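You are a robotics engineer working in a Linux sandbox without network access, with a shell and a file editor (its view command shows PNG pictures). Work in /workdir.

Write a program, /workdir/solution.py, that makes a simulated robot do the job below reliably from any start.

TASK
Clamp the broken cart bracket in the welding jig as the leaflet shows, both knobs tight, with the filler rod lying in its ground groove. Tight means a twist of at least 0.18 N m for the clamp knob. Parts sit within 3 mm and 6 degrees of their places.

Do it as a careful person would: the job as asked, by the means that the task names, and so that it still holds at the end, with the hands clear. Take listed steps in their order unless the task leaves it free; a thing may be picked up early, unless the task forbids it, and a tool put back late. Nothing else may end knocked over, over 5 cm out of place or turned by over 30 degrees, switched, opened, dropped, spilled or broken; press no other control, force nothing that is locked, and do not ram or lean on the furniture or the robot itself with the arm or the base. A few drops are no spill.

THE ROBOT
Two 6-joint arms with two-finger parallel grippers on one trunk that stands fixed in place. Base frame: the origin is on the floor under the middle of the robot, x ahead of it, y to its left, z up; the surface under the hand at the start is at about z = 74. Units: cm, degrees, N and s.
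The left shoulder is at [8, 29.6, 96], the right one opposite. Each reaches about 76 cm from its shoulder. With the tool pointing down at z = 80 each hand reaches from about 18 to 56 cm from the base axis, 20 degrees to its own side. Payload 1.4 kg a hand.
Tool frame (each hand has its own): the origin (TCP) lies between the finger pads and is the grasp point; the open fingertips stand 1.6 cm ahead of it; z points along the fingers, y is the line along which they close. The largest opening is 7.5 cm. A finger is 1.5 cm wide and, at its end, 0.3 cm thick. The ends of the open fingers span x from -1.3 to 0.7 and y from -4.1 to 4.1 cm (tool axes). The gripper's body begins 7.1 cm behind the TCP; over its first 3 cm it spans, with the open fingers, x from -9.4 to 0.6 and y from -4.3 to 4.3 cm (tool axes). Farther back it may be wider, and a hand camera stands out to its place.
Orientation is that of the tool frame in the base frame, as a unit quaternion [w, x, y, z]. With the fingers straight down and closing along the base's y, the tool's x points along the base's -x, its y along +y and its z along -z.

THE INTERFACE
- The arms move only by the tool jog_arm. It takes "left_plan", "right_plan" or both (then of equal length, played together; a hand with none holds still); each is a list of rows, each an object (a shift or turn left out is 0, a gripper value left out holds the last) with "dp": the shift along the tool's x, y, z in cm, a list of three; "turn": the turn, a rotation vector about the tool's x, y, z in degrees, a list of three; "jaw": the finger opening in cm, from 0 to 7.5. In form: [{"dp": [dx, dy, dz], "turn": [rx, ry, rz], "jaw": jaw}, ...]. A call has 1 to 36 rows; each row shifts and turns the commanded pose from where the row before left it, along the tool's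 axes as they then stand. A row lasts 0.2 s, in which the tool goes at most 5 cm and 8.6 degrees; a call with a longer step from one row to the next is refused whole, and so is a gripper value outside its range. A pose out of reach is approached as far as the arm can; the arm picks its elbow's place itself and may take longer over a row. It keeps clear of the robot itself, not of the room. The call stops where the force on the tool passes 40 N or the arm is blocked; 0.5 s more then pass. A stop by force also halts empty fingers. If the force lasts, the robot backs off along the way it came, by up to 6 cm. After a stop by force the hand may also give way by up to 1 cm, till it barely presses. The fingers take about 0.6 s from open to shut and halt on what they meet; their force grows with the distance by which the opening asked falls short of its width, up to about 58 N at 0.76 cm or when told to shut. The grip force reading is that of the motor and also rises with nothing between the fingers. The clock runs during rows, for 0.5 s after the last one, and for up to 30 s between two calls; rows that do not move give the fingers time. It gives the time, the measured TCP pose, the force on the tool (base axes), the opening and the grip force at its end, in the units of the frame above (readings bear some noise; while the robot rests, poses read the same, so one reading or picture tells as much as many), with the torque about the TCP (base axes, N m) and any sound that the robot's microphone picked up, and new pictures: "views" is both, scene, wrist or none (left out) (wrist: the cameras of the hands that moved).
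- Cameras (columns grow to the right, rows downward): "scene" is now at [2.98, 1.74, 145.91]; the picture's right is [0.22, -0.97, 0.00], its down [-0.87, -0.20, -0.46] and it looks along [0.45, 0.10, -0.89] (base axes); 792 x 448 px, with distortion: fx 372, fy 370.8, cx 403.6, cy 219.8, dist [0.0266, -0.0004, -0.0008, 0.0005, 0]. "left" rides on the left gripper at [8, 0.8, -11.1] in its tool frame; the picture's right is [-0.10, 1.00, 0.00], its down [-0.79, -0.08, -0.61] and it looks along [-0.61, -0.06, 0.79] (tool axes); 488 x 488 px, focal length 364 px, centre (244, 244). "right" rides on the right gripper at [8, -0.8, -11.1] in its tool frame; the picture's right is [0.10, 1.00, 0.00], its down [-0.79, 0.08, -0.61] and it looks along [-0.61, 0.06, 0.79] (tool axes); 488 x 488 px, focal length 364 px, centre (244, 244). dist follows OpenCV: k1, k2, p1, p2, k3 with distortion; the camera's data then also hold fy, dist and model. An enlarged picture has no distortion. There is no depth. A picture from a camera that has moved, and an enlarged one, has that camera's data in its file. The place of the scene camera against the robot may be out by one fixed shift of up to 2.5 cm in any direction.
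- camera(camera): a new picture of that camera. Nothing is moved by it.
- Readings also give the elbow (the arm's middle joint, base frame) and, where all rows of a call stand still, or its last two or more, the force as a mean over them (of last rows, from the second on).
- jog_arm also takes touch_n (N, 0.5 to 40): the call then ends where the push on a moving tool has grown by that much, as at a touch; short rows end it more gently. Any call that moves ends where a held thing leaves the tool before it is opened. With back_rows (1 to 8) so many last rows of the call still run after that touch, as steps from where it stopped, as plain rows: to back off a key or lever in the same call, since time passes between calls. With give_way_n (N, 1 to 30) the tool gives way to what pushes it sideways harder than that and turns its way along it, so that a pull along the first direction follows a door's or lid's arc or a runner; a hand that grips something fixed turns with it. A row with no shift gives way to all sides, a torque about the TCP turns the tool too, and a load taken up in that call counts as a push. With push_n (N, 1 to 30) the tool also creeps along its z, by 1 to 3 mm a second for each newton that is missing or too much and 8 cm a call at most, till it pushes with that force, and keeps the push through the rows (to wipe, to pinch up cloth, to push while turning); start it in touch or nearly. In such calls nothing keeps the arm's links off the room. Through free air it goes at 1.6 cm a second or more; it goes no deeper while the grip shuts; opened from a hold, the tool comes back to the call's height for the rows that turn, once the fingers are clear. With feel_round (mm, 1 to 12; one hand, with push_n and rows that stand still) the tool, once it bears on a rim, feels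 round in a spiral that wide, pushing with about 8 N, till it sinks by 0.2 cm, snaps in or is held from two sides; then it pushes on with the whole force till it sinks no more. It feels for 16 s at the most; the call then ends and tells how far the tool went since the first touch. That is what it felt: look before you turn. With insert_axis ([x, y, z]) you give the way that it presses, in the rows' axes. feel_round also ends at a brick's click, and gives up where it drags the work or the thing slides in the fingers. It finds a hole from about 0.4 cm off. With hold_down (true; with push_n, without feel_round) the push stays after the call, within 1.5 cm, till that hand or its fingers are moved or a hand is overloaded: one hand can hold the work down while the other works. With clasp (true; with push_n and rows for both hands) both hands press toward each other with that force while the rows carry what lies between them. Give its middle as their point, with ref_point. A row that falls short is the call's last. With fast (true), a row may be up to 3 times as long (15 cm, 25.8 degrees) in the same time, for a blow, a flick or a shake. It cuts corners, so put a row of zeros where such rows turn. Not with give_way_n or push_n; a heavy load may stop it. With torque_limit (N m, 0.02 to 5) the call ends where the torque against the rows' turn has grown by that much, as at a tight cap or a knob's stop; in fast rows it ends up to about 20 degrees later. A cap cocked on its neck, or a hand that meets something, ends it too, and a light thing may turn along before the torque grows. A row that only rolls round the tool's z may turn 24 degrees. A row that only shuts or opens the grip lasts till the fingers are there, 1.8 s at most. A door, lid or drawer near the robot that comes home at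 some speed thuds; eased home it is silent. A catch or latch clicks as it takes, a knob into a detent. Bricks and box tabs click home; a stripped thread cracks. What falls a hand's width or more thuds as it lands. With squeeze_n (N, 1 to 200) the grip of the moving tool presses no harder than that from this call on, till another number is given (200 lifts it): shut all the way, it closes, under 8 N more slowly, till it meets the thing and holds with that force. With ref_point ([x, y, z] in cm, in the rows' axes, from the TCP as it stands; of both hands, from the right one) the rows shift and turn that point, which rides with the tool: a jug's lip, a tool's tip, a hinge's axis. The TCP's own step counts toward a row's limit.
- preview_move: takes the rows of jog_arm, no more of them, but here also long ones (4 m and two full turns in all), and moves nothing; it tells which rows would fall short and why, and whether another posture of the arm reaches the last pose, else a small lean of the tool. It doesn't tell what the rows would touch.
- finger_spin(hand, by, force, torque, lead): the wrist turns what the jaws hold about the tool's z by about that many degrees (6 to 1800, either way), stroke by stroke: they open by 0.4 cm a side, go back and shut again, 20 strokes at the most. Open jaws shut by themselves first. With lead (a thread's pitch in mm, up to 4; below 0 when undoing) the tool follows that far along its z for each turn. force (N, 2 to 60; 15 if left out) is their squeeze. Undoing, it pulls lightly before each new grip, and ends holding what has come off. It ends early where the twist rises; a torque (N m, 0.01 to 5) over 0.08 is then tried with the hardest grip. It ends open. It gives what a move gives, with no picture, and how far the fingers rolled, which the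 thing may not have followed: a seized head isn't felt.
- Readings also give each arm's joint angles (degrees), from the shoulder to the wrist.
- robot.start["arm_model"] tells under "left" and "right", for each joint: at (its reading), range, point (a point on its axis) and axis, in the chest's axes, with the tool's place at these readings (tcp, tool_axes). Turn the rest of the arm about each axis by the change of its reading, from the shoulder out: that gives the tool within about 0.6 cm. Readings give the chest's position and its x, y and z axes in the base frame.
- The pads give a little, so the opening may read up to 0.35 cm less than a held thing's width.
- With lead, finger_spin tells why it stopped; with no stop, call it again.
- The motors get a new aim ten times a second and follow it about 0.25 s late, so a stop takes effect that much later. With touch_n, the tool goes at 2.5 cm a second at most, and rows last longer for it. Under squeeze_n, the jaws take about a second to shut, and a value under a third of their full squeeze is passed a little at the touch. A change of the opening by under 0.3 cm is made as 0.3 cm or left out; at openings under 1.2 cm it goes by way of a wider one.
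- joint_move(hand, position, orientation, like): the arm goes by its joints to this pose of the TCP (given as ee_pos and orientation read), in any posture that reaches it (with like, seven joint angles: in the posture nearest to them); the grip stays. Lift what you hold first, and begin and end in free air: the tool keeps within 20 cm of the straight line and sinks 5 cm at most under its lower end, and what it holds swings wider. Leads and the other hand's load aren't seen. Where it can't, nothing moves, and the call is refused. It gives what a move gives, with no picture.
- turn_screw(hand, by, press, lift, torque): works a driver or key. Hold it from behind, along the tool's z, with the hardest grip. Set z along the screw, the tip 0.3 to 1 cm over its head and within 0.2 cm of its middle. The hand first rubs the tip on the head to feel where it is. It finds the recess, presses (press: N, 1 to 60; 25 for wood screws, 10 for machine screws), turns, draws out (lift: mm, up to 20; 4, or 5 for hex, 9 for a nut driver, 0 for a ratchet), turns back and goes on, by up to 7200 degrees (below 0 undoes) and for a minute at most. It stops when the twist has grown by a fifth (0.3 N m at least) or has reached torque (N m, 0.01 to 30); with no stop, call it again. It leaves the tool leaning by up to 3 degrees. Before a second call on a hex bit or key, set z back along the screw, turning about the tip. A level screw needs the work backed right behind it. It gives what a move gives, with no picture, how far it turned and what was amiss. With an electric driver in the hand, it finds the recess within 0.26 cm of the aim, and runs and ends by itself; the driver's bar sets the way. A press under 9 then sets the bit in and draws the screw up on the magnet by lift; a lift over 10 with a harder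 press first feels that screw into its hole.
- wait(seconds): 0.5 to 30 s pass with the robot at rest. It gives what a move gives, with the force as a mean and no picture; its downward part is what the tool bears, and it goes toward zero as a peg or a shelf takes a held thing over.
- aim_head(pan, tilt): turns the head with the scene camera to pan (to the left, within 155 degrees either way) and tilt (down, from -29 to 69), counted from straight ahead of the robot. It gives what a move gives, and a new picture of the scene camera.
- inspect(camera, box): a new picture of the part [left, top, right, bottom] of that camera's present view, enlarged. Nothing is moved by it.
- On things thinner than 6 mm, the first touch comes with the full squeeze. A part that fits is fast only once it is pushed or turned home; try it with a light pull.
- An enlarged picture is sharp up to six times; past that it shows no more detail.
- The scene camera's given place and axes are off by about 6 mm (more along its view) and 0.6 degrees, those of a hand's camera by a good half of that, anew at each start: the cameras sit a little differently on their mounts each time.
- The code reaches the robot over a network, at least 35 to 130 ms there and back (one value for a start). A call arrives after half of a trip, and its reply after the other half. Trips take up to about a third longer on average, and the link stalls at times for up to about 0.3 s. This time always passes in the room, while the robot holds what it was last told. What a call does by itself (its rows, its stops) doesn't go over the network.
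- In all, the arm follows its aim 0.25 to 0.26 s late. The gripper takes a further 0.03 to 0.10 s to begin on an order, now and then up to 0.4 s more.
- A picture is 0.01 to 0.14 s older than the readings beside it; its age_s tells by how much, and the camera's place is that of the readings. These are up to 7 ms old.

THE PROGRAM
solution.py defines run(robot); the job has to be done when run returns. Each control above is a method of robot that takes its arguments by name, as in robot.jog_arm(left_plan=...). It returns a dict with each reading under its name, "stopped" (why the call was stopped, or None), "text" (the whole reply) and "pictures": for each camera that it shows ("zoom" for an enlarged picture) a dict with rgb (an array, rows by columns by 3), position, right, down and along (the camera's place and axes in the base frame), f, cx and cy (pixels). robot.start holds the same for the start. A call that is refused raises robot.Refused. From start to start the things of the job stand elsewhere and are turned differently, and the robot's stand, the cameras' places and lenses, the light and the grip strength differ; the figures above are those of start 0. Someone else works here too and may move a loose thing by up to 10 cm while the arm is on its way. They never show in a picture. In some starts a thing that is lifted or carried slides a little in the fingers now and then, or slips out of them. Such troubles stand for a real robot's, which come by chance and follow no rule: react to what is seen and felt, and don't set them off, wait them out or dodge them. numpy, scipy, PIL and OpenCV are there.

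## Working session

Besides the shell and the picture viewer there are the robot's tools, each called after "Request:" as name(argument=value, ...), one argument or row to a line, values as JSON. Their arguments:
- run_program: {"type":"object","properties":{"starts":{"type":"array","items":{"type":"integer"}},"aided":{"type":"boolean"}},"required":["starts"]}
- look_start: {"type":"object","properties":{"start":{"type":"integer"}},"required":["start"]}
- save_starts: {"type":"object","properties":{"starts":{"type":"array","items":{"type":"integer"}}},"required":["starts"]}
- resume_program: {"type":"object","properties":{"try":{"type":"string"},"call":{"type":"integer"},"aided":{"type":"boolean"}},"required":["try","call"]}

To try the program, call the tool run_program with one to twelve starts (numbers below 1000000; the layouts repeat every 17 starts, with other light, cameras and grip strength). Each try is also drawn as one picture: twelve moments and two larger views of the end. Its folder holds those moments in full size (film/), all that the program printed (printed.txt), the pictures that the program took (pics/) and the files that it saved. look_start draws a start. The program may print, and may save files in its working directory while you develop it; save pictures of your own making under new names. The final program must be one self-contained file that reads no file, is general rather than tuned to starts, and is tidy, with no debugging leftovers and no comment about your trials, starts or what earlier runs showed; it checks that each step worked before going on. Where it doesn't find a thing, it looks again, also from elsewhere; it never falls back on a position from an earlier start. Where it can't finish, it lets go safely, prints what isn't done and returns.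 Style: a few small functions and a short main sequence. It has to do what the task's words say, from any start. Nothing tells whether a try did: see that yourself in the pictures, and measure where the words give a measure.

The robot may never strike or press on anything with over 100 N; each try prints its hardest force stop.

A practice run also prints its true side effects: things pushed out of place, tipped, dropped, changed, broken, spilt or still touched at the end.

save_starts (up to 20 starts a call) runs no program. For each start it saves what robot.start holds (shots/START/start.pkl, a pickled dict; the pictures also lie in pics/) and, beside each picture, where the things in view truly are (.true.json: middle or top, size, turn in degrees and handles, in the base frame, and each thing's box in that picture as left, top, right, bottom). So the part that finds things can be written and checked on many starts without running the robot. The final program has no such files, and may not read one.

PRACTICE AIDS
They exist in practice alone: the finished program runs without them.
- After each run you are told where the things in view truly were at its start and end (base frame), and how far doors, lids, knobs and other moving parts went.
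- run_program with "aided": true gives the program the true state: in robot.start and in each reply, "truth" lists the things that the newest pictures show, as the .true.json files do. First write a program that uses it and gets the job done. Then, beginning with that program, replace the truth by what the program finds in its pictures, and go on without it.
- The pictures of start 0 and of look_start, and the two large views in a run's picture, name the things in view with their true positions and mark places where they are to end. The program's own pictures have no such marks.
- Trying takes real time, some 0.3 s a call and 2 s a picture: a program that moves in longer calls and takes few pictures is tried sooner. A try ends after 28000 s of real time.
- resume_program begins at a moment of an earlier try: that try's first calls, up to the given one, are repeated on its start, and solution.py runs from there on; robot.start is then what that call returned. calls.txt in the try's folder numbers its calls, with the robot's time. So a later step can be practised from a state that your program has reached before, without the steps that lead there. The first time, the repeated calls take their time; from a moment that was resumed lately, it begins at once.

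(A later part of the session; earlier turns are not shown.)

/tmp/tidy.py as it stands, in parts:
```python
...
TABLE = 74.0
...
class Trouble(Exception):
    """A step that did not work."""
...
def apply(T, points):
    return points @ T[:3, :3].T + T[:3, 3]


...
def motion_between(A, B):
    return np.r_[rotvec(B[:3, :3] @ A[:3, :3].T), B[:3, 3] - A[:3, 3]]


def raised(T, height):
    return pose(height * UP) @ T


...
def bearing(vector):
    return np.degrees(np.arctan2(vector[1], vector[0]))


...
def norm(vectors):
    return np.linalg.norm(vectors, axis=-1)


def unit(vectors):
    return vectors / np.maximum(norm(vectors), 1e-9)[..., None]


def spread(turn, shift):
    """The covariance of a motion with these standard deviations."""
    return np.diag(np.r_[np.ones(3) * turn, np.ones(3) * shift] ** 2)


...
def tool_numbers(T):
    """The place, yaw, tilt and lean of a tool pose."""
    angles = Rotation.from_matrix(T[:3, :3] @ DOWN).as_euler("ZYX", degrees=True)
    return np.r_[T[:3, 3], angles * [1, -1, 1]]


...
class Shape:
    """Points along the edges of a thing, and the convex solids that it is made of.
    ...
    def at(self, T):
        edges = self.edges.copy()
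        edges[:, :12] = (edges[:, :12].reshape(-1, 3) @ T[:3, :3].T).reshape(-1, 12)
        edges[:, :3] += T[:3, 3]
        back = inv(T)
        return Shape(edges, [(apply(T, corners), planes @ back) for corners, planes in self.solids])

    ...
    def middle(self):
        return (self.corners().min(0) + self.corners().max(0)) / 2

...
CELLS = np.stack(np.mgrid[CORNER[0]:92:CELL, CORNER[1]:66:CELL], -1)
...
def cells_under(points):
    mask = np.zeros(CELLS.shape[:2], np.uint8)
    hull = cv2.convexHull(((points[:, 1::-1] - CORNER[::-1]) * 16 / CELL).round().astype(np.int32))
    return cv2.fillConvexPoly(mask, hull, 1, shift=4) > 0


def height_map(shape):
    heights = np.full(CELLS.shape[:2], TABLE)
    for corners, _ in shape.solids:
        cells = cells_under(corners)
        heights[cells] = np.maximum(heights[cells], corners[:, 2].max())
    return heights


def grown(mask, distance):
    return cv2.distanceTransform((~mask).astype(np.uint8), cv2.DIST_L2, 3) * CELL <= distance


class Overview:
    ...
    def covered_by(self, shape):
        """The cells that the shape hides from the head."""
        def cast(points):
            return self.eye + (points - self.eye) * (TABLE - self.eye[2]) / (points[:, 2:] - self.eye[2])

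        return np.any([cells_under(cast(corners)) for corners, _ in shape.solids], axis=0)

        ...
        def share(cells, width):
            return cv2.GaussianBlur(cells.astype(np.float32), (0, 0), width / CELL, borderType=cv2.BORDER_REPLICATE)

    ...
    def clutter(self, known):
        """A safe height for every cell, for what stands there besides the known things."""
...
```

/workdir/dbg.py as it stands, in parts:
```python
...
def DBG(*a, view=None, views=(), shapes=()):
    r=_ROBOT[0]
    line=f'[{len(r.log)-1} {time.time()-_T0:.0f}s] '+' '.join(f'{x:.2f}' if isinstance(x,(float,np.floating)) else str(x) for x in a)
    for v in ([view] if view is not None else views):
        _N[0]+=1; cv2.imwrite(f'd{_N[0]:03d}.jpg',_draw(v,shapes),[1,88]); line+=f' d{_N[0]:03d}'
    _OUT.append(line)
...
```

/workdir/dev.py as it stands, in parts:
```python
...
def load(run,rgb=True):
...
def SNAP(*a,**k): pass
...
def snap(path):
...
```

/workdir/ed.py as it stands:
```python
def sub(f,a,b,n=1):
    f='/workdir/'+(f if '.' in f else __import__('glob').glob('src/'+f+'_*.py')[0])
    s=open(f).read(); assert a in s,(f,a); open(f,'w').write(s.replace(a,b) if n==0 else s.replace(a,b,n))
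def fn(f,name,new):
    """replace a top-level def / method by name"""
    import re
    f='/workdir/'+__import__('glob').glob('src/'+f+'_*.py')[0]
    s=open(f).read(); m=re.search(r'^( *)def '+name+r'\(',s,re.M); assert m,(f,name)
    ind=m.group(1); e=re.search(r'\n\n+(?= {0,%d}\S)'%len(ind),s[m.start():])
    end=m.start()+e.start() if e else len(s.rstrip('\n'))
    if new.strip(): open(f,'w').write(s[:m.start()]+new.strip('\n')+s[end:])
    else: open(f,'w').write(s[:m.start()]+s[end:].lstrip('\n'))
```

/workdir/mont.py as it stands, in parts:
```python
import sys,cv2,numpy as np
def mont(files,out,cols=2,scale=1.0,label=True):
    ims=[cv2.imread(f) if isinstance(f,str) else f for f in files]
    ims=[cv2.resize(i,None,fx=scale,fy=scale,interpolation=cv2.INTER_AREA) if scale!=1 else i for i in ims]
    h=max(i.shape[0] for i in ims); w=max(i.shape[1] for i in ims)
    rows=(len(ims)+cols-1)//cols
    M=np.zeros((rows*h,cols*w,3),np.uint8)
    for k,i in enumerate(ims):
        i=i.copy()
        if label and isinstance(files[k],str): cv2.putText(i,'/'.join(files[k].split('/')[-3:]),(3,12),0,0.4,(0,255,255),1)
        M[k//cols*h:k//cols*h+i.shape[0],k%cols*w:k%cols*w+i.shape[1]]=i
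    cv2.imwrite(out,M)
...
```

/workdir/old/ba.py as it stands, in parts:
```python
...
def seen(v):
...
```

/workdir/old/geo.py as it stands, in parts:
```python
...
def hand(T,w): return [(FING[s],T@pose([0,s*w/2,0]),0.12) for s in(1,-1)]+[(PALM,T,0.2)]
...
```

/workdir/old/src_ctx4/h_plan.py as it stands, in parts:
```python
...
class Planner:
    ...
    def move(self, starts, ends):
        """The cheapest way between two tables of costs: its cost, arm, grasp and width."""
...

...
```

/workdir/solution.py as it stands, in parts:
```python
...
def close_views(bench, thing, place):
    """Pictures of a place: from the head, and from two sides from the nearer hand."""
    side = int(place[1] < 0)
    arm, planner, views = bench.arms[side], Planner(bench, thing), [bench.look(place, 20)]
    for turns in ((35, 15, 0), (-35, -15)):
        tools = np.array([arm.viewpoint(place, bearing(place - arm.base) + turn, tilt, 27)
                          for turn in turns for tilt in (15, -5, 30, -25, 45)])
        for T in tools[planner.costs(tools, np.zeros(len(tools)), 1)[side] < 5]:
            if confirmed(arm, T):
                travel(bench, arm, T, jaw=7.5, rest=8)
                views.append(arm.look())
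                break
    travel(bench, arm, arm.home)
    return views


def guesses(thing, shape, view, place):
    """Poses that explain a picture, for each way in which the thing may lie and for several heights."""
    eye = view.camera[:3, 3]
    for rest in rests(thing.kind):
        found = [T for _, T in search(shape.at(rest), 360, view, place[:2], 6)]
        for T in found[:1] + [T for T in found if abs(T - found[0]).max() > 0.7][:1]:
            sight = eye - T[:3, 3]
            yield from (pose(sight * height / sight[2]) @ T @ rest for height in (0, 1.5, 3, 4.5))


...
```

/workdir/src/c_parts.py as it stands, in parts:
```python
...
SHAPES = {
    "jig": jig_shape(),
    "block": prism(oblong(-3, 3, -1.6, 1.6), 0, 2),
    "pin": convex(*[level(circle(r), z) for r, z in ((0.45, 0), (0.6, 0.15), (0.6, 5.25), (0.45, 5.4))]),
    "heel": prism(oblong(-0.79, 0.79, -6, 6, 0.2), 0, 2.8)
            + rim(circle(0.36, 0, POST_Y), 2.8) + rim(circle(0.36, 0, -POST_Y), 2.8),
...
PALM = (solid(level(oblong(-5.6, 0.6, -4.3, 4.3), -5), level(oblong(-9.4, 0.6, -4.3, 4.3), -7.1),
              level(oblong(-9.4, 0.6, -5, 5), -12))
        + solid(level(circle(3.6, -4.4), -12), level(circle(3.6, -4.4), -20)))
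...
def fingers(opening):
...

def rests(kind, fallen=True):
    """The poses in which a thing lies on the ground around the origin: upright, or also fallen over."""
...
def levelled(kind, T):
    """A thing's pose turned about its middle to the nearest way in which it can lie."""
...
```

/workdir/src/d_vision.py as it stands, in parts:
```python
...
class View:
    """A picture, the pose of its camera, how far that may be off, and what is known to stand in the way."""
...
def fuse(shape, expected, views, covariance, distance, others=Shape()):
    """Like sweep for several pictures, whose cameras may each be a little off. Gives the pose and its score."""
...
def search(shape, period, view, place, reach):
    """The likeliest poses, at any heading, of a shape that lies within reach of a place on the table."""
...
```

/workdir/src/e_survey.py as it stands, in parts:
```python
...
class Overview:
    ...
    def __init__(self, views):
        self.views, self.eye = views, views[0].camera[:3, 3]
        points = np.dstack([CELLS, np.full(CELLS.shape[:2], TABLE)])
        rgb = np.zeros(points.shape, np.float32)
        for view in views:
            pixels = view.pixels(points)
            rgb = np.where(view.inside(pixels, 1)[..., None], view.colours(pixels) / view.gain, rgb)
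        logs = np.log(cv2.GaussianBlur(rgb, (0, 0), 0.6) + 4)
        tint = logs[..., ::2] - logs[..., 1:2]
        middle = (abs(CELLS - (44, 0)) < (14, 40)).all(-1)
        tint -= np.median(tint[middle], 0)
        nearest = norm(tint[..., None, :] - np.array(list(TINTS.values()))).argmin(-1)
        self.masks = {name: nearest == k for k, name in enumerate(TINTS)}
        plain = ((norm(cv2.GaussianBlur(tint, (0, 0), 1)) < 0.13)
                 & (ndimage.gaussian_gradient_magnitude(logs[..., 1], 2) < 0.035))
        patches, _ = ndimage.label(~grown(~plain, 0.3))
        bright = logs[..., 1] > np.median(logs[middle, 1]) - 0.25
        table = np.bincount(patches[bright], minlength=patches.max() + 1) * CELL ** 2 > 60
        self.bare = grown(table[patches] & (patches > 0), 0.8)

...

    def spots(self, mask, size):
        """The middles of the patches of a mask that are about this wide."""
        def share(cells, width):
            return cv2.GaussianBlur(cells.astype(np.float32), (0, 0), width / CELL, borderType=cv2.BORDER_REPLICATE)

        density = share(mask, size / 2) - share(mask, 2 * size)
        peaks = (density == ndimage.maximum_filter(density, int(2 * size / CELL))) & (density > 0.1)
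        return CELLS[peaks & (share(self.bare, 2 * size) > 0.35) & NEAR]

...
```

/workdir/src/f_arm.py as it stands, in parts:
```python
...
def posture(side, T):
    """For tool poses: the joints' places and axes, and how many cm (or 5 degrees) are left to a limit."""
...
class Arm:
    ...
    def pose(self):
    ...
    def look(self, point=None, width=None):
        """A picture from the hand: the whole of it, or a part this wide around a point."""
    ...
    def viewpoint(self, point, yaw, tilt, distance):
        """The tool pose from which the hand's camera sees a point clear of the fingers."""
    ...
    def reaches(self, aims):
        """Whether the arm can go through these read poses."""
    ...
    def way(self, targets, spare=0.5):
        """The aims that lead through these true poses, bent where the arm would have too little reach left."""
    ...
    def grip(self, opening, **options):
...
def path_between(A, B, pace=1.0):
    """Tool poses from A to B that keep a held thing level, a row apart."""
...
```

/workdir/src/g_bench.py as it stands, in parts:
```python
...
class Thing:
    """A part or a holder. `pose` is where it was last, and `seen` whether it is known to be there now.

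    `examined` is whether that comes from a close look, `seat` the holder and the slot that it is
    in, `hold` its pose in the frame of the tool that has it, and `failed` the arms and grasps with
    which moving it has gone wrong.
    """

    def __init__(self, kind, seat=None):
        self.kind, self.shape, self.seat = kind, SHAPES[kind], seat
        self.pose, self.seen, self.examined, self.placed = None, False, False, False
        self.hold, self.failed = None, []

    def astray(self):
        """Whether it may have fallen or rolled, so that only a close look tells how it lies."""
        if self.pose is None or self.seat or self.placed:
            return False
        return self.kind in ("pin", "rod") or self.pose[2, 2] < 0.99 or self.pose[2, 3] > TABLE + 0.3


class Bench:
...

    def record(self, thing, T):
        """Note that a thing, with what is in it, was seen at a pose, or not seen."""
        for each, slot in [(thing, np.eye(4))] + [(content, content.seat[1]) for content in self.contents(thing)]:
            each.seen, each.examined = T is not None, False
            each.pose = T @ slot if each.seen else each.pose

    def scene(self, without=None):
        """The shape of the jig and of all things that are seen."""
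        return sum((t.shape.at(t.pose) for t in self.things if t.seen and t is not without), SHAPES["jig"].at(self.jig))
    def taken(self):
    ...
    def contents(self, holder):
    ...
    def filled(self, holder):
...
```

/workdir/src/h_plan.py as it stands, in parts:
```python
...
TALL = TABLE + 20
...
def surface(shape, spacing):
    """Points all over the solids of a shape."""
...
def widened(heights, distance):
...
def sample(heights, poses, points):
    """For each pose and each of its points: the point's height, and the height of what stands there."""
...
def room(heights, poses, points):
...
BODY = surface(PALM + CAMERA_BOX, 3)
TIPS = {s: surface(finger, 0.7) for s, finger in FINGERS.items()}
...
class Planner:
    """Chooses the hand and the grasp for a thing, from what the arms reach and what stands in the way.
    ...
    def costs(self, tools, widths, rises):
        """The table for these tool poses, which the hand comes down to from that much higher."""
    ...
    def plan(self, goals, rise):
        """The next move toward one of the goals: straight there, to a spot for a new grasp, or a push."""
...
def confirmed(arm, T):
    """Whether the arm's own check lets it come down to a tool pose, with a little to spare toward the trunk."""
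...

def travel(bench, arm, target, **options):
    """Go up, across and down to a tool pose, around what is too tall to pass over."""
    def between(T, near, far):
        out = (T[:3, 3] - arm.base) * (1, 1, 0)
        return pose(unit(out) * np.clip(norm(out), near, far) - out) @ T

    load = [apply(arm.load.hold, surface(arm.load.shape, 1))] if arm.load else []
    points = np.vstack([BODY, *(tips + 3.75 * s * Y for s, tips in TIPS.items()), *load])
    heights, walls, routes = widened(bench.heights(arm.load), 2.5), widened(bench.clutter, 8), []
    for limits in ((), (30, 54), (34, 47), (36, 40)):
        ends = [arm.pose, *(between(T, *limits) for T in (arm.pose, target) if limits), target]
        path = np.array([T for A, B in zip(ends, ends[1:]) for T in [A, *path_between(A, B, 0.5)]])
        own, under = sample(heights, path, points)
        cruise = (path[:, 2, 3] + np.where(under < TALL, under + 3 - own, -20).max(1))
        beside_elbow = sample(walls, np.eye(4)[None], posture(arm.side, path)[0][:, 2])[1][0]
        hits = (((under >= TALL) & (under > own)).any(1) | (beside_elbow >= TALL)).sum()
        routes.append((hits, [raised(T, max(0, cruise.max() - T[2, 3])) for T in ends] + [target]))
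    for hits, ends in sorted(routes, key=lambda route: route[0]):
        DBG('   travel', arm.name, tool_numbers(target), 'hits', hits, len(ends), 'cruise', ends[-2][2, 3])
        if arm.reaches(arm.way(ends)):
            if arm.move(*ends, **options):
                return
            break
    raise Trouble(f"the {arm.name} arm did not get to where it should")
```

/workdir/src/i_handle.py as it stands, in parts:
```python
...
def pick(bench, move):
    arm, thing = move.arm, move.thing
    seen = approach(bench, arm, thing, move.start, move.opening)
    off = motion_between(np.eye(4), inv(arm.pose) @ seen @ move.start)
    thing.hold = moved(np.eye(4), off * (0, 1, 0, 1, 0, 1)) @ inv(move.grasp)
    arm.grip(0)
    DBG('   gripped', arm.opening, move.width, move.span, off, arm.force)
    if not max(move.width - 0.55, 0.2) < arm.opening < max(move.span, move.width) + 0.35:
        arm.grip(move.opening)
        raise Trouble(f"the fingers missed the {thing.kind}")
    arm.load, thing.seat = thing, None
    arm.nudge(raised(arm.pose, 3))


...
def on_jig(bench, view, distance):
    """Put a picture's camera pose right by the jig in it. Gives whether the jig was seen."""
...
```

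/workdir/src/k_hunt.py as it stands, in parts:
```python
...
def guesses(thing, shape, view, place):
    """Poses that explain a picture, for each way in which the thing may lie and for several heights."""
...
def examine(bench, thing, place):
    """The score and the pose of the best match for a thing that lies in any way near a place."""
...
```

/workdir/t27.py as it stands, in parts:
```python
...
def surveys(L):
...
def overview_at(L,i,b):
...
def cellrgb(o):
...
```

View /workdir/v/a.png

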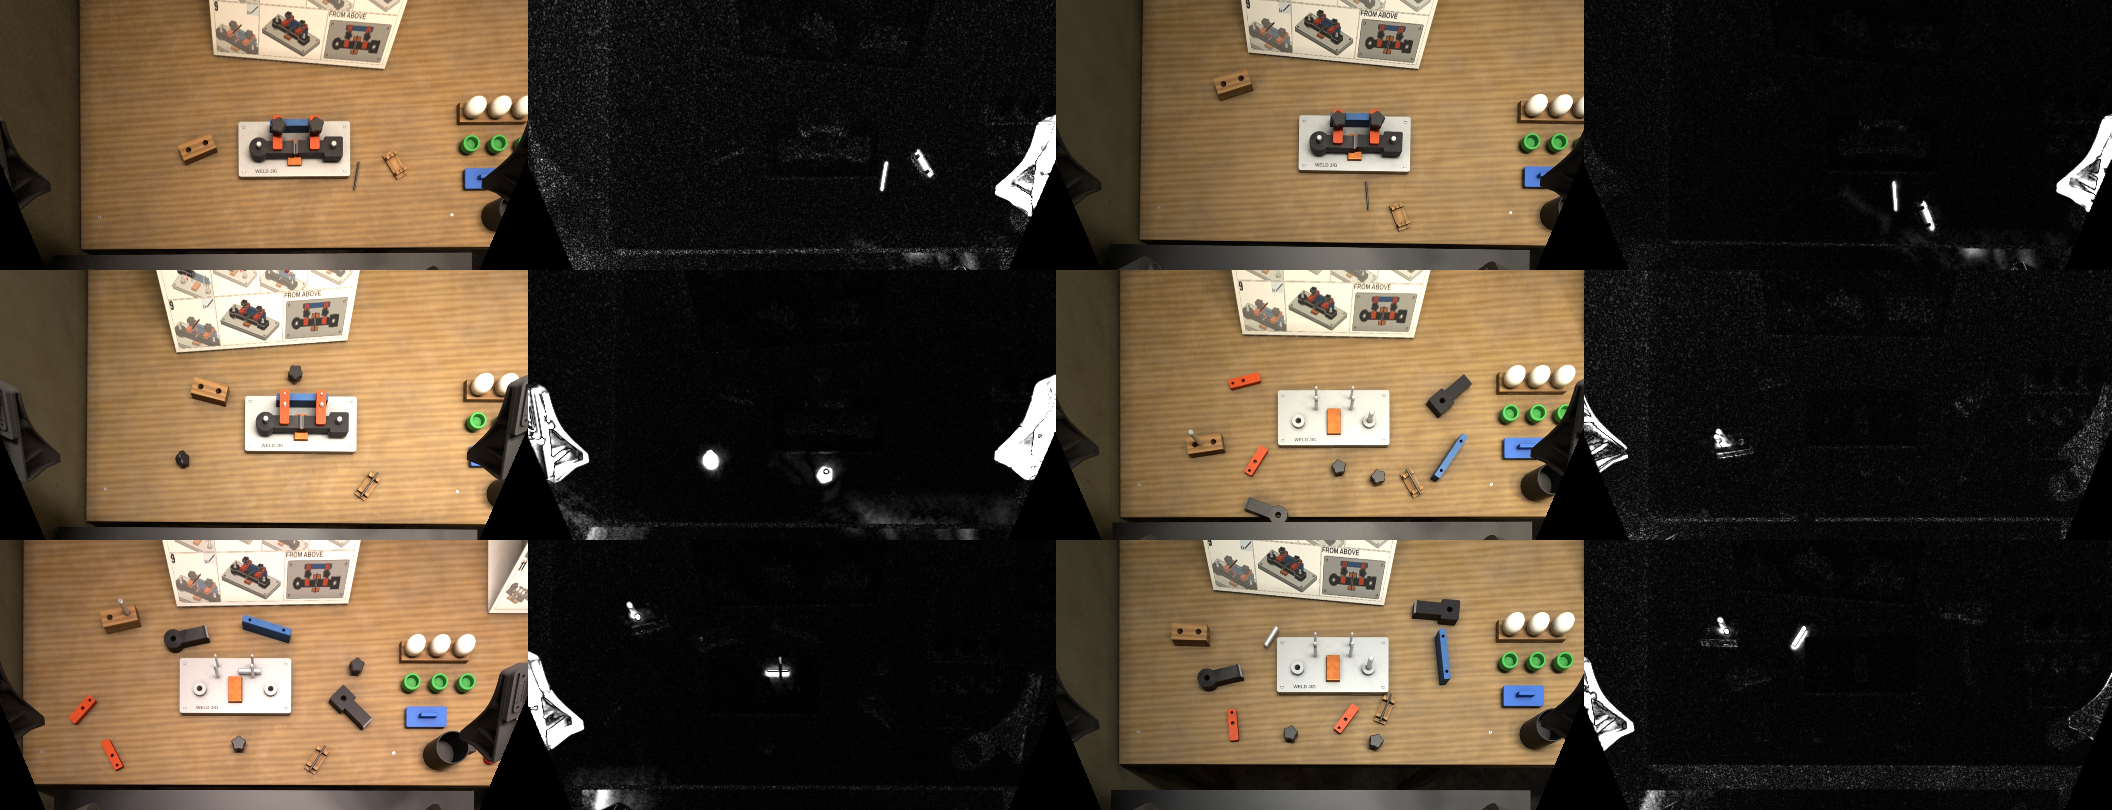

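```bash
cd /workdir; cat > t28.py <<'EOF'
from t27 import *
def steps_start(run,n):
    last=0
    for l in open(f'runs/{run}/dbg.txt'):
        m=re.match(r'\[(\d+) ',l)
        if m and int(m.group(1))<n and ('SEATED' in l or 'swing' in l or '] jig ' in l): last=int(m.group(1))
    return last
def case(f):
    run=f.split('/')[1]; n=int(f.split('_')[-2])-1
    b,thing,place,cams=snap(f); L=b.robot.L; S=surveys(L)
    now=max(i for i in S if i<n); first=min(i for i in S if i>steps_start(run,n))
    pics=[]; i=n
    while len(pics)<len(cams):
        e=L[i]; i-=1
        if e[0]=='camera' or e[0]=='inspect': pics.insert(0,list(e[2]['pictures'].values())[0])
    views=[]
    for k,(p,(cam,screen)) in enumerate(zip(pics,cams)):
        p=dict(p); p['rgb']=cv2.imread(p['file'])[:,:,::-1].copy()
        v=View(p,cam,0.12 if k else 0.4); v.screen=screen; views.append(v)
    return b,thing,place,views,overview_at(L,first,b),overview_at(L,now,b)
if __name__=='__main__':
    fs=sorted(glob.glob('runs/030_*/snap_*examine.pkl'))[int(sys.argv[1])::2]; out={}
    for f in fs:
        b,thing,place,views,A,B=case(f)
        if thing.kind not in ('pin','rod','knob'): continue
        g=lambda r:np.log(cv2.GaussianBlur(cellrgb(r),(0,0),0.6)+10)
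        news=norm(g(A)-g(B))>0.25
        shape, scene = b.filled(thing), b.scene(thing)
        heights, points = height_map(scene), surface(shape, 0.7)
        gap=lambda T:room(heights, T[None], points)[0]
        possible=lambda T,slack:gap(T) < slack and apply(T, points)[:, 2].min() > TABLE - slack
        starts = [T for view in views[:2] for T in guesses(thing, shape, view, place)] + [thing.pose] * (thing.pose is not None)
        res=[fuse(shape, T, views, spread([8, 8, 4], 1), 1.5, scene) for T in starts if possible(T, 1.2)]
        rows=[]
        for T,s in res:
            if possible(T,0.7):
                own,under=sample(heights,T[None],points)
                rows.append((s,news[B.covered_by(shape.at(T))].mean(),(own<under-0.3).mean(),T))
        out[f]=(thing.kind,place,rows); pickle.dump(out,open(f'v/ex{sys.argv[1]}.pkl','wb'))
EOF
(python3 t28.py 0 > /tmp/o0 2>&1 & python3 t28.py 1 > /tmp/o1 2>&1; wait; cat /tmp/o0 /tmp/o1); cat > t29.py <<'EOF'
from dev import *
out={**pickle.load(open('v/ex0.pkl','rb')),**pickle.load(open('v/ex1.pkl','rb'))}
for f in sorted(out):
    kind,place,rows=out[f]; rows=sorted(rows,key=lambda r:-r[0]); seen=[]; s=''
    for sc,fr,bu,T in rows:
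        c=apply(T,SHAPES[kind].middle())
        if all(norm(c-o)>1 or abs(T[2,2]-z)>0.3 for o,z in seen) and (len(seen)<2 or fr>0.3 and len(seen)<4):
            seen.append((c,T[2,2])); s+=f' | {sc:.2f} f{fr:.1f} b{bu:.1f} {c[0]:.0f},{c[1]:.0f},{c[2]-74:.1f} u{T[2,2]:.1f}'
    print(f.split('start')[1].replace('/snap_',':')[:-12],kind,s)
EOF
python3 t29.py
```

```text
/workdir/t28.py:38: RuntimeWarning: Mean of empty slice.
  rows.append((s,news[B.covered_by(shape.at(T))].mean(),(own<under-0.3).mean(),T))
numpy/_core/_methods.py:144: RuntimeWarning: invalid value encountered in scalar divide
  ret = ret.dtype.type(ret / rcount)
11:0154 pin  | 0.49 f0.2 b0.3 58,40,1.4 u-0.0 | 0.35 f0.3 b0.3 58,37,2.3 u1.0
11:0167 pin  | 0.33 f0.4 b0.1 45,59,0.2 u-0.1
11:0178 pin  | 0.54 f0.0 b0.0 68,-19,0.9 u-0.0 | 0.53 f0.0 b0.0 68,-21,1.1 u-0.0
11:0189 pin  | 0.62 f0.0 b0.7 43,20,0.4 u-0.0 | 0.56 f0.0 b0.4 50,27,0.8 u0.0
11:0204 pin  | 0.67 f0.0 b0.7 43,20,0.5 u0.0 | 0.52 f0.0 b0.0 40,17,2.6 u0.2
11:0219 pin  | 0.64 f0.0 b0.7 43,20,0.5 u0.0 | 0.64 f0.0 b1.0 40,12,0.3 u-0.1
11:0234 pin  | 0.66 f0.0 b0.7 43,20,0.5 u0.0 | 0.51 f0.0 b0.1 40,17,2.1 u0.2
12:0155 pin  | 0.54 f0.0 b1.0 36,26,0.7 u0.1 | 0.36 f0.0 b0.2 39,26,2.1 u-0.0
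12:0166 pin  | 0.73 f0.5 b0.0 38,29,5.4 u1.0 | 0.48 f0.0 b0.9 36,26,1.5 u0.1 | 0.31 f0.4 b0.1 39,29,4.2 u1.0
12:0822 knob  | 0.63 f1.0 b0.0 38,-11,2.8 u1.0 | 0.56 f0.0 b0.9 42,-4,1.7 u0.5 | 0.33 f1.0 b0.0 38,-11,3.3 u-1.0
12:0848 knob  | 0.64 f1.0 b0.0 38,-11,3.0 u1.0 | 0.34 f0.0 b0.6 40,-7,1.3 u0.5 | 0.34 f1.0 b0.0 39,-11,2.7 u0.6 | 0.33 f1.0 b0.0 39,-11,2.7 u-1.0
12:0982 rod  | 0.62 f0.0 b1.0 38,-8,0.1 u1.0 | 0.46 f0.0 b0.7 38,-10,0.5 u1.0
12:0997 rod  | 0.74 f0.0 b1.0 38,-13,0.3 u1.0 | 0.73 f0.0 b1.0 37,1,0.3 u1.0
12:1012 rod  | 0.74 f0.0 b1.0 37,-4,0.2 u1.0 | 0.72 f0.0 b1.0 37,-9,0.2 u1.0
12:1027 rod  | 0.70 f0.0 b1.0 37,-4,0.3 u1.0 | 0.68 f0.0 b1.0 37,4,0.4 u1.0
14:0218 pin  | 0.56 f0.0 b1.0 53,23,0.7 u0.0 | 0.48 f0.0 b1.0 54,26,0.7 u0.0 | 0.24 f0.8 b0.5 57,24,1.5 u0.1 | 0.18 f0.5 b0.0 54,23,3.5 u0.1
14:0229 pin  | 0.70 f0.8 b0.1 55,24,4.0 u0.9 | 0.68 f0.0 b1.0 54,26,0.5 u0.0 | 0.46 f0.8 b0.3 56,24,2.1 u0.0 | 0.29 f0.7 b0.0 54,24,4.9 u1.0
14:0804 rod  | 0.74 f0.9 b0.0 36,-6,0.3 u1.0 | 0.72 f0.0 b1.0 42,-1,0.2 u1.0
15:0580 knob  | 0.51 f0.0 b0.7 47,-18,1.3 u0.5 | 0.48 f0.0 b0.8 46,-18,2.1 u-0.0
15:0591 knob  | 0.66 f1.0 b0.0 52,-31,1.4 u1.0 | 0.37 f1.0 b0.0 51,-31,1.8 u-0.2 | 0.33 f1.0 b0.0 51,-31,1.8 u0.5
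15:0726 rod  | 0.77 f0.0 b1.0 39,-1,0.3 u1.0 | 0.69 f1.0 b0.0 33,-12,0.3 u1.0
15:0741 rod  | 0.40 f0.0 b0.0 41,-4,3.2 u1.0 | 0.30 f0.0 b0.3 42,-9,2.4 u1.0
15:0752 rod  | 0.85 f1.0 b0.0 33,-12,0.5 u1.0 | 0.76 f0.0 b0.9 39,-1,0.3 u1.0
16:0191 pin  | 0.66 f0.7 b0.0 45,33,5.0 u1.0 | 0.56 f0.6 b0.1 46,34,4.1 u1.0 | 0.24 f0.7 b0.0 47,35,3.4 u0.0 | 0.09 f0.7 b0.6 48,35,1.7 u-0.0
16:0806 knob  | 0.69 f1.0 b0.0 47,-18,1.3 u1.0 | 0.36 f0.0 b0.8 42,-10,1.4 u0.4 | 0.35 f1.0 b0.0 47,-18,1.3 u0.6 | 0.31 f1.0 b0.0 47,-19,1.7 u-0.1
4:0680 knob  | 0.68 f0.3 b0.0 43,-25,1.4 u1.0 | 0.35 f0.0 b0.0 35,-20,2.9 u0.4 | 0.29 f0.3 b0.0 43,-25,1.9 u-0.1
5:0121 pin  | 0.69 f0.6 b0.0 48,3,1.9 u-0.0 | 0.49 f0.0 b0.0 50,6,2.1 u0.1 | 0.00 f0.6 b1.0 48,3,0.6 u-0.0
5:0136 pin  | 0.47 f0.6 b0.2 47,3,2.7 u-0.0 | 0.30 f0.1 b0.0 44,4,4.3 u1.0 | 0.00 f0.6 b1.0 48,3,0.6 u-0.0
5:0165 pin  | 0.48 f0.7 b0.1 47,3,2.7 u0.0 | 0.47 f0.4 b0.1 47,4,3.7 u-0.0 | 0.00 f0.6 b1.0 48,3,0.6 u-0.0
5:0194 pin  | 0.47 f0.7 b0.2 47,3,2.6 u-0.0 | 0.47 f0.0 b0.4 51,-1,1.2 u-0.0 | 0.40 f0.6 b0.2 47,4,3.7 u-0.0 | 0.38 f0.4 b0.3 46,4,2.3 u1.0
5:0202 pin  | 0.41 f0.0 b0.0 38,46,1.4 u0.1 | 0.31 f0.0 b0.2 38,47,0.8 u0.0 | 0.09 f0.6 b0.0 43,54,2.6 u1.0 | 0.00 f0.5 b0.0 48,3,2.2 u-0.0
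5:0209 pin  | 0.30 f1.0 b0.3 48,62,0.0 u-0.0 | 0.26 f0.8 b0.0 48,58,0.6 u0.1 | 0.12 f1.0 b0.0 42,66,3.0 u1.0 | 0.00 f0.5 b0.0 48,3,2.2 u-0.0
5:0220 pin  | 0.68 f0.0 b1.0 56,16,0.3 u0.0 | 0.39 f0.7 b0.1 47,3,2.0 u0.0
5:0235 pin  | 0.62 f0.0 b1.0 56,16,0.2 u0.0 | 0.28 f0.0 b0.1 47,12,4.1 u1.0
6:0208 pin  | 0.71 f0.9 b0.0 51,13,2.9 u-0.0 | 0.64 f0.0 b1.0 49,12,0.4 u0.0
6:0245 pin  | 0.69 f0.7 b0.0 42,10,2.9 u1.0 | 0.61 f0.0 b1.0 47,4,0.5 u0.0 | 0.56 f0.6 b0.9 49,13,0.7 u0.1 | 0.19 f0.4 b0.0 48,12,2.8 u0.1
6:0598 knob  | 0.61 f0.9 b0.0 31,-8,1.3 u-1.0 | 0.39 f0.0 b0.1 36,-2,2.9 u-0.0 | 0.39 f0.9 b0.0 31,-8,1.3 u0.6
6:0635 knob  | 0.51 f0.9 b0.0 34,20,1.8 u0.5 | 0.32 f0.9 b0.0 34,20,1.0 u1.0 | 0.32 f0.8 b0.0 34,19,2.1 u-0.1 | 0.31 f0.9 b0.0 35,20,1.4 u0.1
6:0638 knob  | 0.44 f1.0 b0.0 48,-64,1.2 u0.6 | 0.30 fnan b0.0 54,-69,1.8 u0.1 | 0.28 f0.3 b0.0 53,-60,1.7 u0.0 | 0.00 f0.8 b0.0 35,20,1.7 u-0.0
6:0649 knob  | 0.41 f0.0 b0.0 61,19,2.1 u0.6 | 0.36 f0.0 b0.0 62,19,1.7 u1.0 | 0.00 f0.8 b0.0 35,20,1.7 u-0.0
6:0660 knob  | 0.63 f0.0 b0.5 54,-8,1.6 u1.0 | 0.52 f0.0 b0.9 47,-5,2.4 u-0.0 | 0.00 f0.8 b0.0 35,20,1.7 u-0.0
6:0671 knob  | 0.35 f0.0 b0.0 62,19,1.6 u1.0 | 0.32 f0.0 b0.0 62,19,1.8 u0.5 | 0.00 f0.8 b0.0 35,20,1.7 u-0.0
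6:0682 knob  | 0.49 f0.0 b0.0 62,-17,2.0 u0.7 | 0.39 f0.0 b0.0 65,-19,1.6 u-1.0 | 0.00 f0.8 b0.0 35,20,1.7 u-0.0
6:0693 knob  | 0.66 f0.0 b0.9 47,-9,0.9 u0.6 | 0.55 f0.0 b0.9 40,-8,1.7 u0.5 | 0.00 f0.8 b0.0 35,20,1.7 u-0.0
6:0708 knob  | 0.66 f0.0 b0.9 47,-9,1.0 u0.6 | 0.54 f0.0 b0.9 40,-9,1.7 u0.5
6:0723 knob  | 0.64 f0.0 b0.9 47,-9,1.0 u0.6 | 0.57 f0.0 b0.9 40,-9,1.8 u0.5
6:0738 knob  | 0.69 f0.0 b0.5 54,-8,1.5 u1.0 | 0.57 f0.0 b1.0 40,-8,1.5 u0.5
6:0749 knob  | 0.56 f0.9 b0.0 34,20,1.9 u0.5 | 0.35 f1.0 b0.0 34,20,1.0 u1.0 | 0.32 f0.8 b0.0 34,19,2.1 u-0.1 | 0.31 f1.0 b0.1 35,20,0.9 u-1.0
6:0752 knob  | 0.48 f1.0 b0.0 48,-64,1.6 u0.6 | 0.32 f0.1 b0.1 49,-58,0.9 u0.6 | 0.25 f0.4 b0.0 53,-60,1.7 u0.0 | 0.20 f0.3 b0.0 53,-60,1.0 u1.0
6:0763 knob  | 0.63 f0.0 b0.5 54,-8,1.5 u1.0 | 0.61 f0.0 b0.9 47,-9,1.1 u0.6
7:0130 pin  | 0.61 f0.8 b0.0 30,-8,3.1 u1.0 | 0.56 f0.0 b0.0 37,-8,1.8 u0.0
7:0199 pin  | 0.72 f0.0 b0.7 56,7,0.9 u0.0 | 0.70 f0.0 b1.0 46,10,0.6 u-0.0 | 0.65 f0.9 b0.0 57,12,0.6 u-0.0 | 0.23 f0.3 b0.0 53,11,3.4 u1.0
7:0214 pin  | 0.66 f0.8 b0.0 57,12,0.8 u0.0 | 0.64 f0.0 b0.5 56,6,1.1 u0.0
7:0250 pin  | 0.75 f0.9 b0.0 30,-20,0.7 u-0.0 | 0.47 f0.0 b0.0 36,-16,3.5 u1.0 | 0.30 f0.7 b0.0 29,-19,3.1 u1.0
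7:0287 pin  | 0.75 f0.9 b0.0 37,0,2.9 u1.0 | 0.44 f0.0 b0.5 44,8,1.2 u-0.1 | 0.28 f0.3 b0.0 40,-0,0.9 u0.2
9:0681 knob  | 0.64 f0.3 b0.0 26,-15,1.4 u1.0 | 0.31 f0.3 b0.0 26,-15,1.8 u-0.1
9:0926 rod  | 0.75 f0.0 b1.0 37,-8,0.4 u1.0 | 0.60 f0.0 b0.0 37,-9,1.9 u1.0
9:0941 rod  | 0.73 f0.0 b1.0 37,-9,0.2 u1.0 | 0.73 f0.0 b1.0 37,-8,0.2 u1.0
9:0956 rod  | 0.73 f0.0 b1.0 37,-7,0.2 u1.0 | 0.73 f0.0 b1.0 37,-8,0.3 u1.0
9:0971 rod  | 0.72 f0.0 b1.0 37,-9,0.2 u1.0 | 0.71 f0.0 b1.0 37,-7,0.2 u1.0
```

```bash
cd /workdir; cat > src/k_hunt.py <<'EOF'
# ---------------------------------------------------------------- what has fallen or is missing

def close_views(bench, thing, place):
    """Pictures of a place: from the head, and from two sides from the nearer hand."""
    side = int(place[1] < 0)
    arm, planner, views = bench.arms[side], Planner(bench, thing), [bench.look(place, 20)]
    for turns in ((35, 15, 0), (-35, -15)):
        tools = np.array([arm.viewpoint(place, bearing(place - arm.base) + turn, tilt, 27)
                          for turn in turns for tilt in (15, -5, 30, -25, 45)])
        tools = tools[room(widened(bench.clutter, 4), tools, BODY) > 0]
        for T in tools[planner.costs(tools, np.zeros(len(tools)), 1)[side] < 5]:
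            if confirmed(arm, T) and route(bench, arm, T):
                travel(bench, arm, T, jaw=7.5, rest=8)
                views.append(arm.look())
                break
    travel(bench, arm, arm.home)
    for view in views * int(norm(place - bench.jig[:3, 3]) < 16):
        on_jig(bench, view, 1.5)
    return views


def guesses(thing, shape, view, place, reach):
    """Poses that explain a picture, for each way in which the thing may lie and for several heights."""
    eye = view.camera[:3, 3]
    for rest in rests(thing.kind):
        found = [T for _, T in search(shape.at(rest), 360, view, place[:2], reach)]
        for T in found[:1] + [T for T in found if abs(T - found[0]).max() > 0.7][:1]:
            sight = eye - T[:3, 3]
            yield from (pose(sight * height / sight[2]) @ T @ rest for height in (0, 1.5, 3, 4.5))


def examine(bench, thing, place, clues):
    """The merit and the pose of the best match for a thing that lies in any way near a place."""
    shape, scene, views = bench.filled(thing), bench.scene(thing), close_views(bench, thing, place)
    SNAP('examine', bench, thing, place, [(view.camera, view.screen) for view in views], big=True)
    heights, points = height_map(scene), surface(shape, 0.7)
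    twins = [t.pose[:3, 3] for t in bench.things if t.seen and t.kind == thing.kind and t is not thing]

    def gaps(T):
        return np.subtract(*sample(heights, T[None], points))[0]

    def possible(T, slack):
        return (gaps(T).min() < slack and apply(T, points)[:, 2].min() > TABLE - slack
                and all(norm(T[:3, 3] - twin) > 1 for twin in twins))

    def merit(T, score):
        cells = bench.table.covered_by(shape.at(T))
        return score + 0.2 if clues[cells].sum() > cells.sum() / 4 else score - (gaps(T) < -0.3).mean()

    starts = [T for view, reach in zip(views, (3, 6)) for T in guesses(thing, shape, view, place, reach)]
    starts += [thing.pose] * (thing.pose is not None)
    fits = [fuse(shape, T, views, spread([8, 8, 4], 1), 1.5, scene) for T in starts if possible(T, 1.2)]
    best, T = max(((merit(T, score), T) for T, score in fits if possible(T, 0.7)), key=lambda pair: pair[0], default=(0, None))
    if best:
        DBG('   examined', thing.kind, place, best, T[:3, 3], T[2, :3], gaps(T).min(), len(fits), views=views, shapes=[shape.at(T)])
        if norm(motion_between(T, levelled(thing.kind, T))[:3]) < 5:
            T = levelled(thing.kind, T)
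        T = raised(T, -gaps(T).min() * (gaps(T).min() > -0.7))
    return best, T


def clues_to(bench, thing):
    """The cells in which a thing may show: where it was seen and what has changed since, or all that is unexplained."""
    table = bench.table
    clues = ~table.bare & ~grown(table.covered_by(bench.scene(thing)), 0.4)
    if thing.sighting:
        T, colours = thing.sighting
        clues = clues & bench.once_bare | (norm(table.colours - colours) > 0.25) | table.covered_by(thing.shape.at(T))
    hands = sum(((fingers(0) + fingers(7.5) + PALM).at(arm.home) for arm in bench.arms), Shape())
    return clues & cells_under(CELLS[bench.once_bare]) & ~grown(table.covered_by(hands), 3)


def hunt(bench, thing):
    """Look closely at the clues to a thing, then where it was last, then at the jig."""
    last = (bench.jig if thing.pose is None else thing.pose @ pose(thing.shape.middle()))[:2, 3]
    clues = clues_to(bench, thing)
    spots = bench.table.spots(clues & ~bench.table.bare, 2, 0 if thing.sighting else 0.35)
    visited, best = [], (0.64, None)
    for place in sorted(spots, key=lambda spot: norm(spot - last))[:6] + [last, bench.jig[:2, 3]]:
        if best[0] < 0.78 and all(norm(place - other) > 3 for other in visited):
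            visited.append(place)
            best = max(best, examine(bench, thing, np.r_[place, TABLE + 1], clues), key=lambda pair: pair[0])
    bench.record(thing, best[1])
    thing.examined, bench.clutter = True, bench.table.clutter(bench.taken())
EOF
cat > /tmp/e.py <<'EOF'
import sys; sys.path.insert(0,'/workdir')
from ed import *
sub('e','''        logs = np.log(cv2.GaussianBlur(rgb, (0, 0), 0.6) + 4)
''','''        self.colours = logs = np.log(cv2.GaussianBlur(rgb, (0, 0), 0.6) + 4)
''')
sub('e','''    def spots(self, mask, size):
        """The middles of the patches of a mask that are about this wide."""''','''    def spots(self, mask, size, bare=0.35):
        """The middles of the patches of a mask that are about this wide, with that share of bare table around."""''')
sub('e','(share(self.bare, 2 * size) > 0.35)','(share(self.bare, 2 * size) >= bare)')
fn('g','record','''
    def record(self, thing, T):
        """Note that a thing, with what is in it, was seen at a pose, or not seen."""
        for each, slot in [(thing, np.eye(4))] + [(content, content.seat[1]) for content in self.contents(thing)]:
            each.seen, each.examined = T is not None, False
            if each.seen:
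                each.pose, each.sighting = T @ slot, (T @ slot, self.table.colours)
''')
sub('g','''    `examined` is whether that comes from a close look, `seat` the holder and the slot that it is
    in, `hold` its pose in the frame of the tool that has it, and `failed` the arms and grasps with
    which moving it has gone wrong.''','''    `examined` is whether that comes from a close look, `sighting` its pose and the table's colours
    when it was last seen, `seat` the holder and the slot that it is in, `hold` its pose in the frame
    of the tool that has it, and `failed` the arms and grasps with which moving it has gone wrong.''')
sub('g','self.hold, self.failed = None, []','self.sighting, self.hold, self.failed = None, None, []')
sub('i','''    arm.grip(0)
    DBG('   gripped\'''','''    arm.grip(0)
    thing.seat = None
    DBG('   gripped\'''')
sub('i','arm.load, thing.seat = thing, None','arm.load = thing')
s=open('/workdir/src/h_plan.py').read()
i=s.index('def travel(')
s=s[:i]+'''def route(bench, arm, target):
    """The poses of a way up, across and down to a tool pose, around what is too tall to pass over; or None."""
    def between(T, near, far):
        out = (T[:3, 3] - arm.base) * (1, 1, 0)
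        return pose(unit(out) * np.clip(norm(out), near, far) - out) @ T

    load = [apply(arm.load.hold, surface(arm.load.shape, 1))] if arm.load else []
    points = np.vstack([BODY, *(tips + 3.75 * s * Y for s, tips in TIPS.items()), *load])
    heights, walls, routes = widened(bench.heights(arm.load), 2.5), widened(bench.clutter, 8), []
    for limits in ((), (30, 54), (34, 47), (36, 40)):
        ends = [arm.pose, *(between(T, *limits) for T in (arm.pose, target) if limits), target]
        path = np.array([T for A, B in zip(ends, ends[1:]) for T in [A, *path_between(A, B, 0.5)]])
        own, under = sample(heights, path, points)
        cruise = (path[:, 2, 3] + np.where(under < TALL, under + 3 - own, -20).max(1)).max()
        beside_elbow = sample(walls, np.eye(4)[None], posture(arm.side, path)[0][:, 2])[1][0]
        grazes = (((under >= TALL) & (under > own)).any(1) | (beside_elbow >= TALL)).sum()
        routes.append((grazes, [raised(T, max(0, cruise - T[2, 3])) for T in ends] + [target]))
    routes.sort(key=lambda pair: pair[0])
    for grazes, ends in routes:
        DBG('   travel', arm.name, tool_numbers(target), 'hits', grazes, len(ends), 'cruise', ends[-2][2, 3])
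        if grazes < routes[0][0] + 5 and arm.reaches(arm.way(ends)):
            return ends


def travel(bench, arm, target, **options):
    ends = route(bench, arm, target)
    if not (ends and arm.move(*ends, **options)):
        raise Trouble(f"the {arm.name} arm did not get to where it should")
'''
open('/workdir/src/h_plan.py','w').write(s)
EOF
python3 /tmp/e.py; cat > t30.py <<'EOF'
from t28 import *
# clue maps for the first hunt after each drop
ims=[]
for f in sorted(glob.glob('runs/030_*/snap_*examine.pkl')):
    run=f.split('/')[1]; n=int(f.split('_')[-2])-1
    b,thing,place,cams=snap(f); L=b.robot.L; S=surveys(L)
    now=max(i for i in S if i<n); before=max(i for i in S if i<now)
    drops=[int(l[1:].split()[0]) for l in open(f'runs/{run}/dbg.txt') if 'DROP' in l]
    if not any(before<d<now for d in drops) or n-now>20: continue
    p=snap([g for g in sorted(glob.glob(f'runs/{run}/snap_*plan.pkl')) if int(g.split('_')[-2])<now][-1])[0]
    b.table=overview_at(L,now,b); thing.sighting=(p.things[b.things.index(thing)].pose,overview_at(L,before,b).colours)
    clues=clues_to(b,thing); last=apply(thing.pose,thing.shape.middle())[:2]
    spots=sorted(b.table.spots(clues&~b.table.bare,2,0),key=lambda s:norm(s-last))
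    print(run[9:],n,thing.kind,last,[s.round().astype(int).tolist() for s in spots])
    im=np.clip(cellrgb(b.table)[...,::-1]*1.2,0,255).astype(np.uint8); im[clues]=(0,255,0); im[clues&~b.table.bare]=(255,0,255)
    if thing.kind in('pin','rod','knob'): ims.append(im[::-1,::-1][40:310])
cv2.imwrite('v/a.png',np.vstack([np.hstack(ims[i:i+4]) for i in range(0,len(ims)-3,4)]))
EOF
python3 t30.py
```

```text
11 80 block [56.66  3.51] [[58, 4]]
11 153 pin [58.41 36.6 ] [[61, 39], [68, -16]]
12 154 pin [39.1 21.5] [[38, 31], [54, -66]]
12 287 round [22.16 12.21] [[26, 14]]
12 487 square [ 45.44 -13.49] [[51, -16], [43, -20]]
12 623 strap [51.55 17.12] [[52, 20], [55, 17], [52, -66]]
12 821 knob [44.31 -8.44] [[39, -11]]
12 981 rod [ 30.69 -14.89] []
14 80 block [57.72 13.29] [[56, 12]]
14 217 pin [54.08 20.86] [[57, 25], [65, 12]]
14 299 heel [ 56.08 -29.39] [[56, -28], [59, -36], [50, -60], [67, 2]]
14 418 square [ 49.28 -22.79] [[52, -25], [51, -33], [67, 2], [65, 12], [78, 17]]
14 803 rod [38.01 -8.74] [[36, -5], [37, -12], [34, -15], [67, 2], [51, -62]]
15 295 square [ 32.81 -37.08] [[35, -40], [27, -42], [28, -44]]
15 579 knob [ 50.06 -23.99] [[52, -31], [52, -65]]
15 725 rod [34.78 -8.58] [[34, -12], [30, -20], [52, -65]]
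16 80 block [52.99 34.01] [[57, 32], [60, 34], [56, 12], [20, 48]]
16 190 pin [45.33 31.37] [[46, 35], [72, 49], [56, -10]]
16 257 heel [ 45.7  -20.27] [[49, -23], [41, -17], [40, -25], [36, -18], [56, 12], [46, -58], [62, -66], [72, 49]]
16 448 square [ 35.47 -28.44] [[36, -28], [36, -36], [41, -17], [57, -10], [72, 49]]
16 523 strap [42.04 13.87] [[39, 18], [42, 20], [57, -10], [41, -17], [20, 49], [73, 49], [52, -63], [62, -66]]
16 609 strap [29.01 32.15] [[28, 34], [56, 11], [72, 50], [57, -10], [41, -17], [52, -63], [63, -62]]
16 805 knob [ 44.19 -17.12] [[41, -17], [47, -19], [56, 11], [64, -62], [62, -66], [72, 50]]
4 80 block [54.7   4.85] [[56, 4], [49, -61], [52, -64]]
4 111 block [55.12  4.81] [[56, 4], [66, 6], [52, -64]]
4 276 heel [48.85 -3.48] [[50, -2], [50, -6], [66, -14], [72, 8], [46, -60], [50, -61]]
4 384 square [ 37.51 -34.49] [[34, -34], [42, -36], [46, -60], [50, -61], [37, -2], [76, 44]]
4 416 square [ 37.95 -33.7 ] [[34, -34], [43, -36], [66, -14], [76, 44]]
4 447 square [ 38.07 -32.9 ] [[36, -34], [45, -37], [37, -2], [66, 6], [80, 36]]
4 520 strap [34.42 -1.  ] [[33, 0], [66, -14], [72, 8], [76, 44]]
4 588 strap [29.61 31.55] [[28, 33], [31, 34], [66, 6], [76, 44], [72, 8], [52, -66]]
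4 679 knob [ 43.41 -24.79] [[44, -26], [68, -32], [48, -51], [67, 6], [72, 8]]
5 120 pin [45.19  2.33] [[48, 5], [62, 38]]
6 80 block [40.02 12.15] [[35, 18], [48, -60]]
6 207 pin [49.11  9.87] [[53, 13], [56, -66]]
6 501 strap [53.17  0.46] [[54, 1]]
6 597 knob [34.48 -4.03] [[30, -8]]
7 198 pin [51.78 12.91] [[58, 12], [68, 19], [59, 31], [66, -3], [80, 45], [72, -66]]
7 351 heel [ 51.57 -26.24] [[56, -28], [47, -30], [66, -2], [50, -62], [72, -66], [68, 19]]
7 428 round [47.94 11.1 ] [[48, 15], [48, 22], [68, 19], [66, -2]]
7 605 strap [37.08 -6.32] [[36, -6], [66, -2], [68, 19], [72, -66]]
9 81 block [44.22 -7.  ] [[45, -6], [48, -6]]
9 227 heel [ 52.06 -36.79] [[49, -38], [57, -40]]
9 302 round [33.14 24.99] [[30, 26], [37, 25], [66, -4]]
9 336 round [38.12 12.32] [[35, 10], [44, 14], [42, 18], [31, 18], [66, -4], [73, 41]]
9 585 strap [58.92 13.64] [[63, 20], [66, -4], [66, -13], [49, -61]]
9 680 knob [ 30.1  -13.08] [[26, -16], [66, -12], [66, -4], [52, -65]]
9 925 rod [ 35.8  -14.62] [[39, -23], [42, -32], [66, -4], [51, -63]]
```

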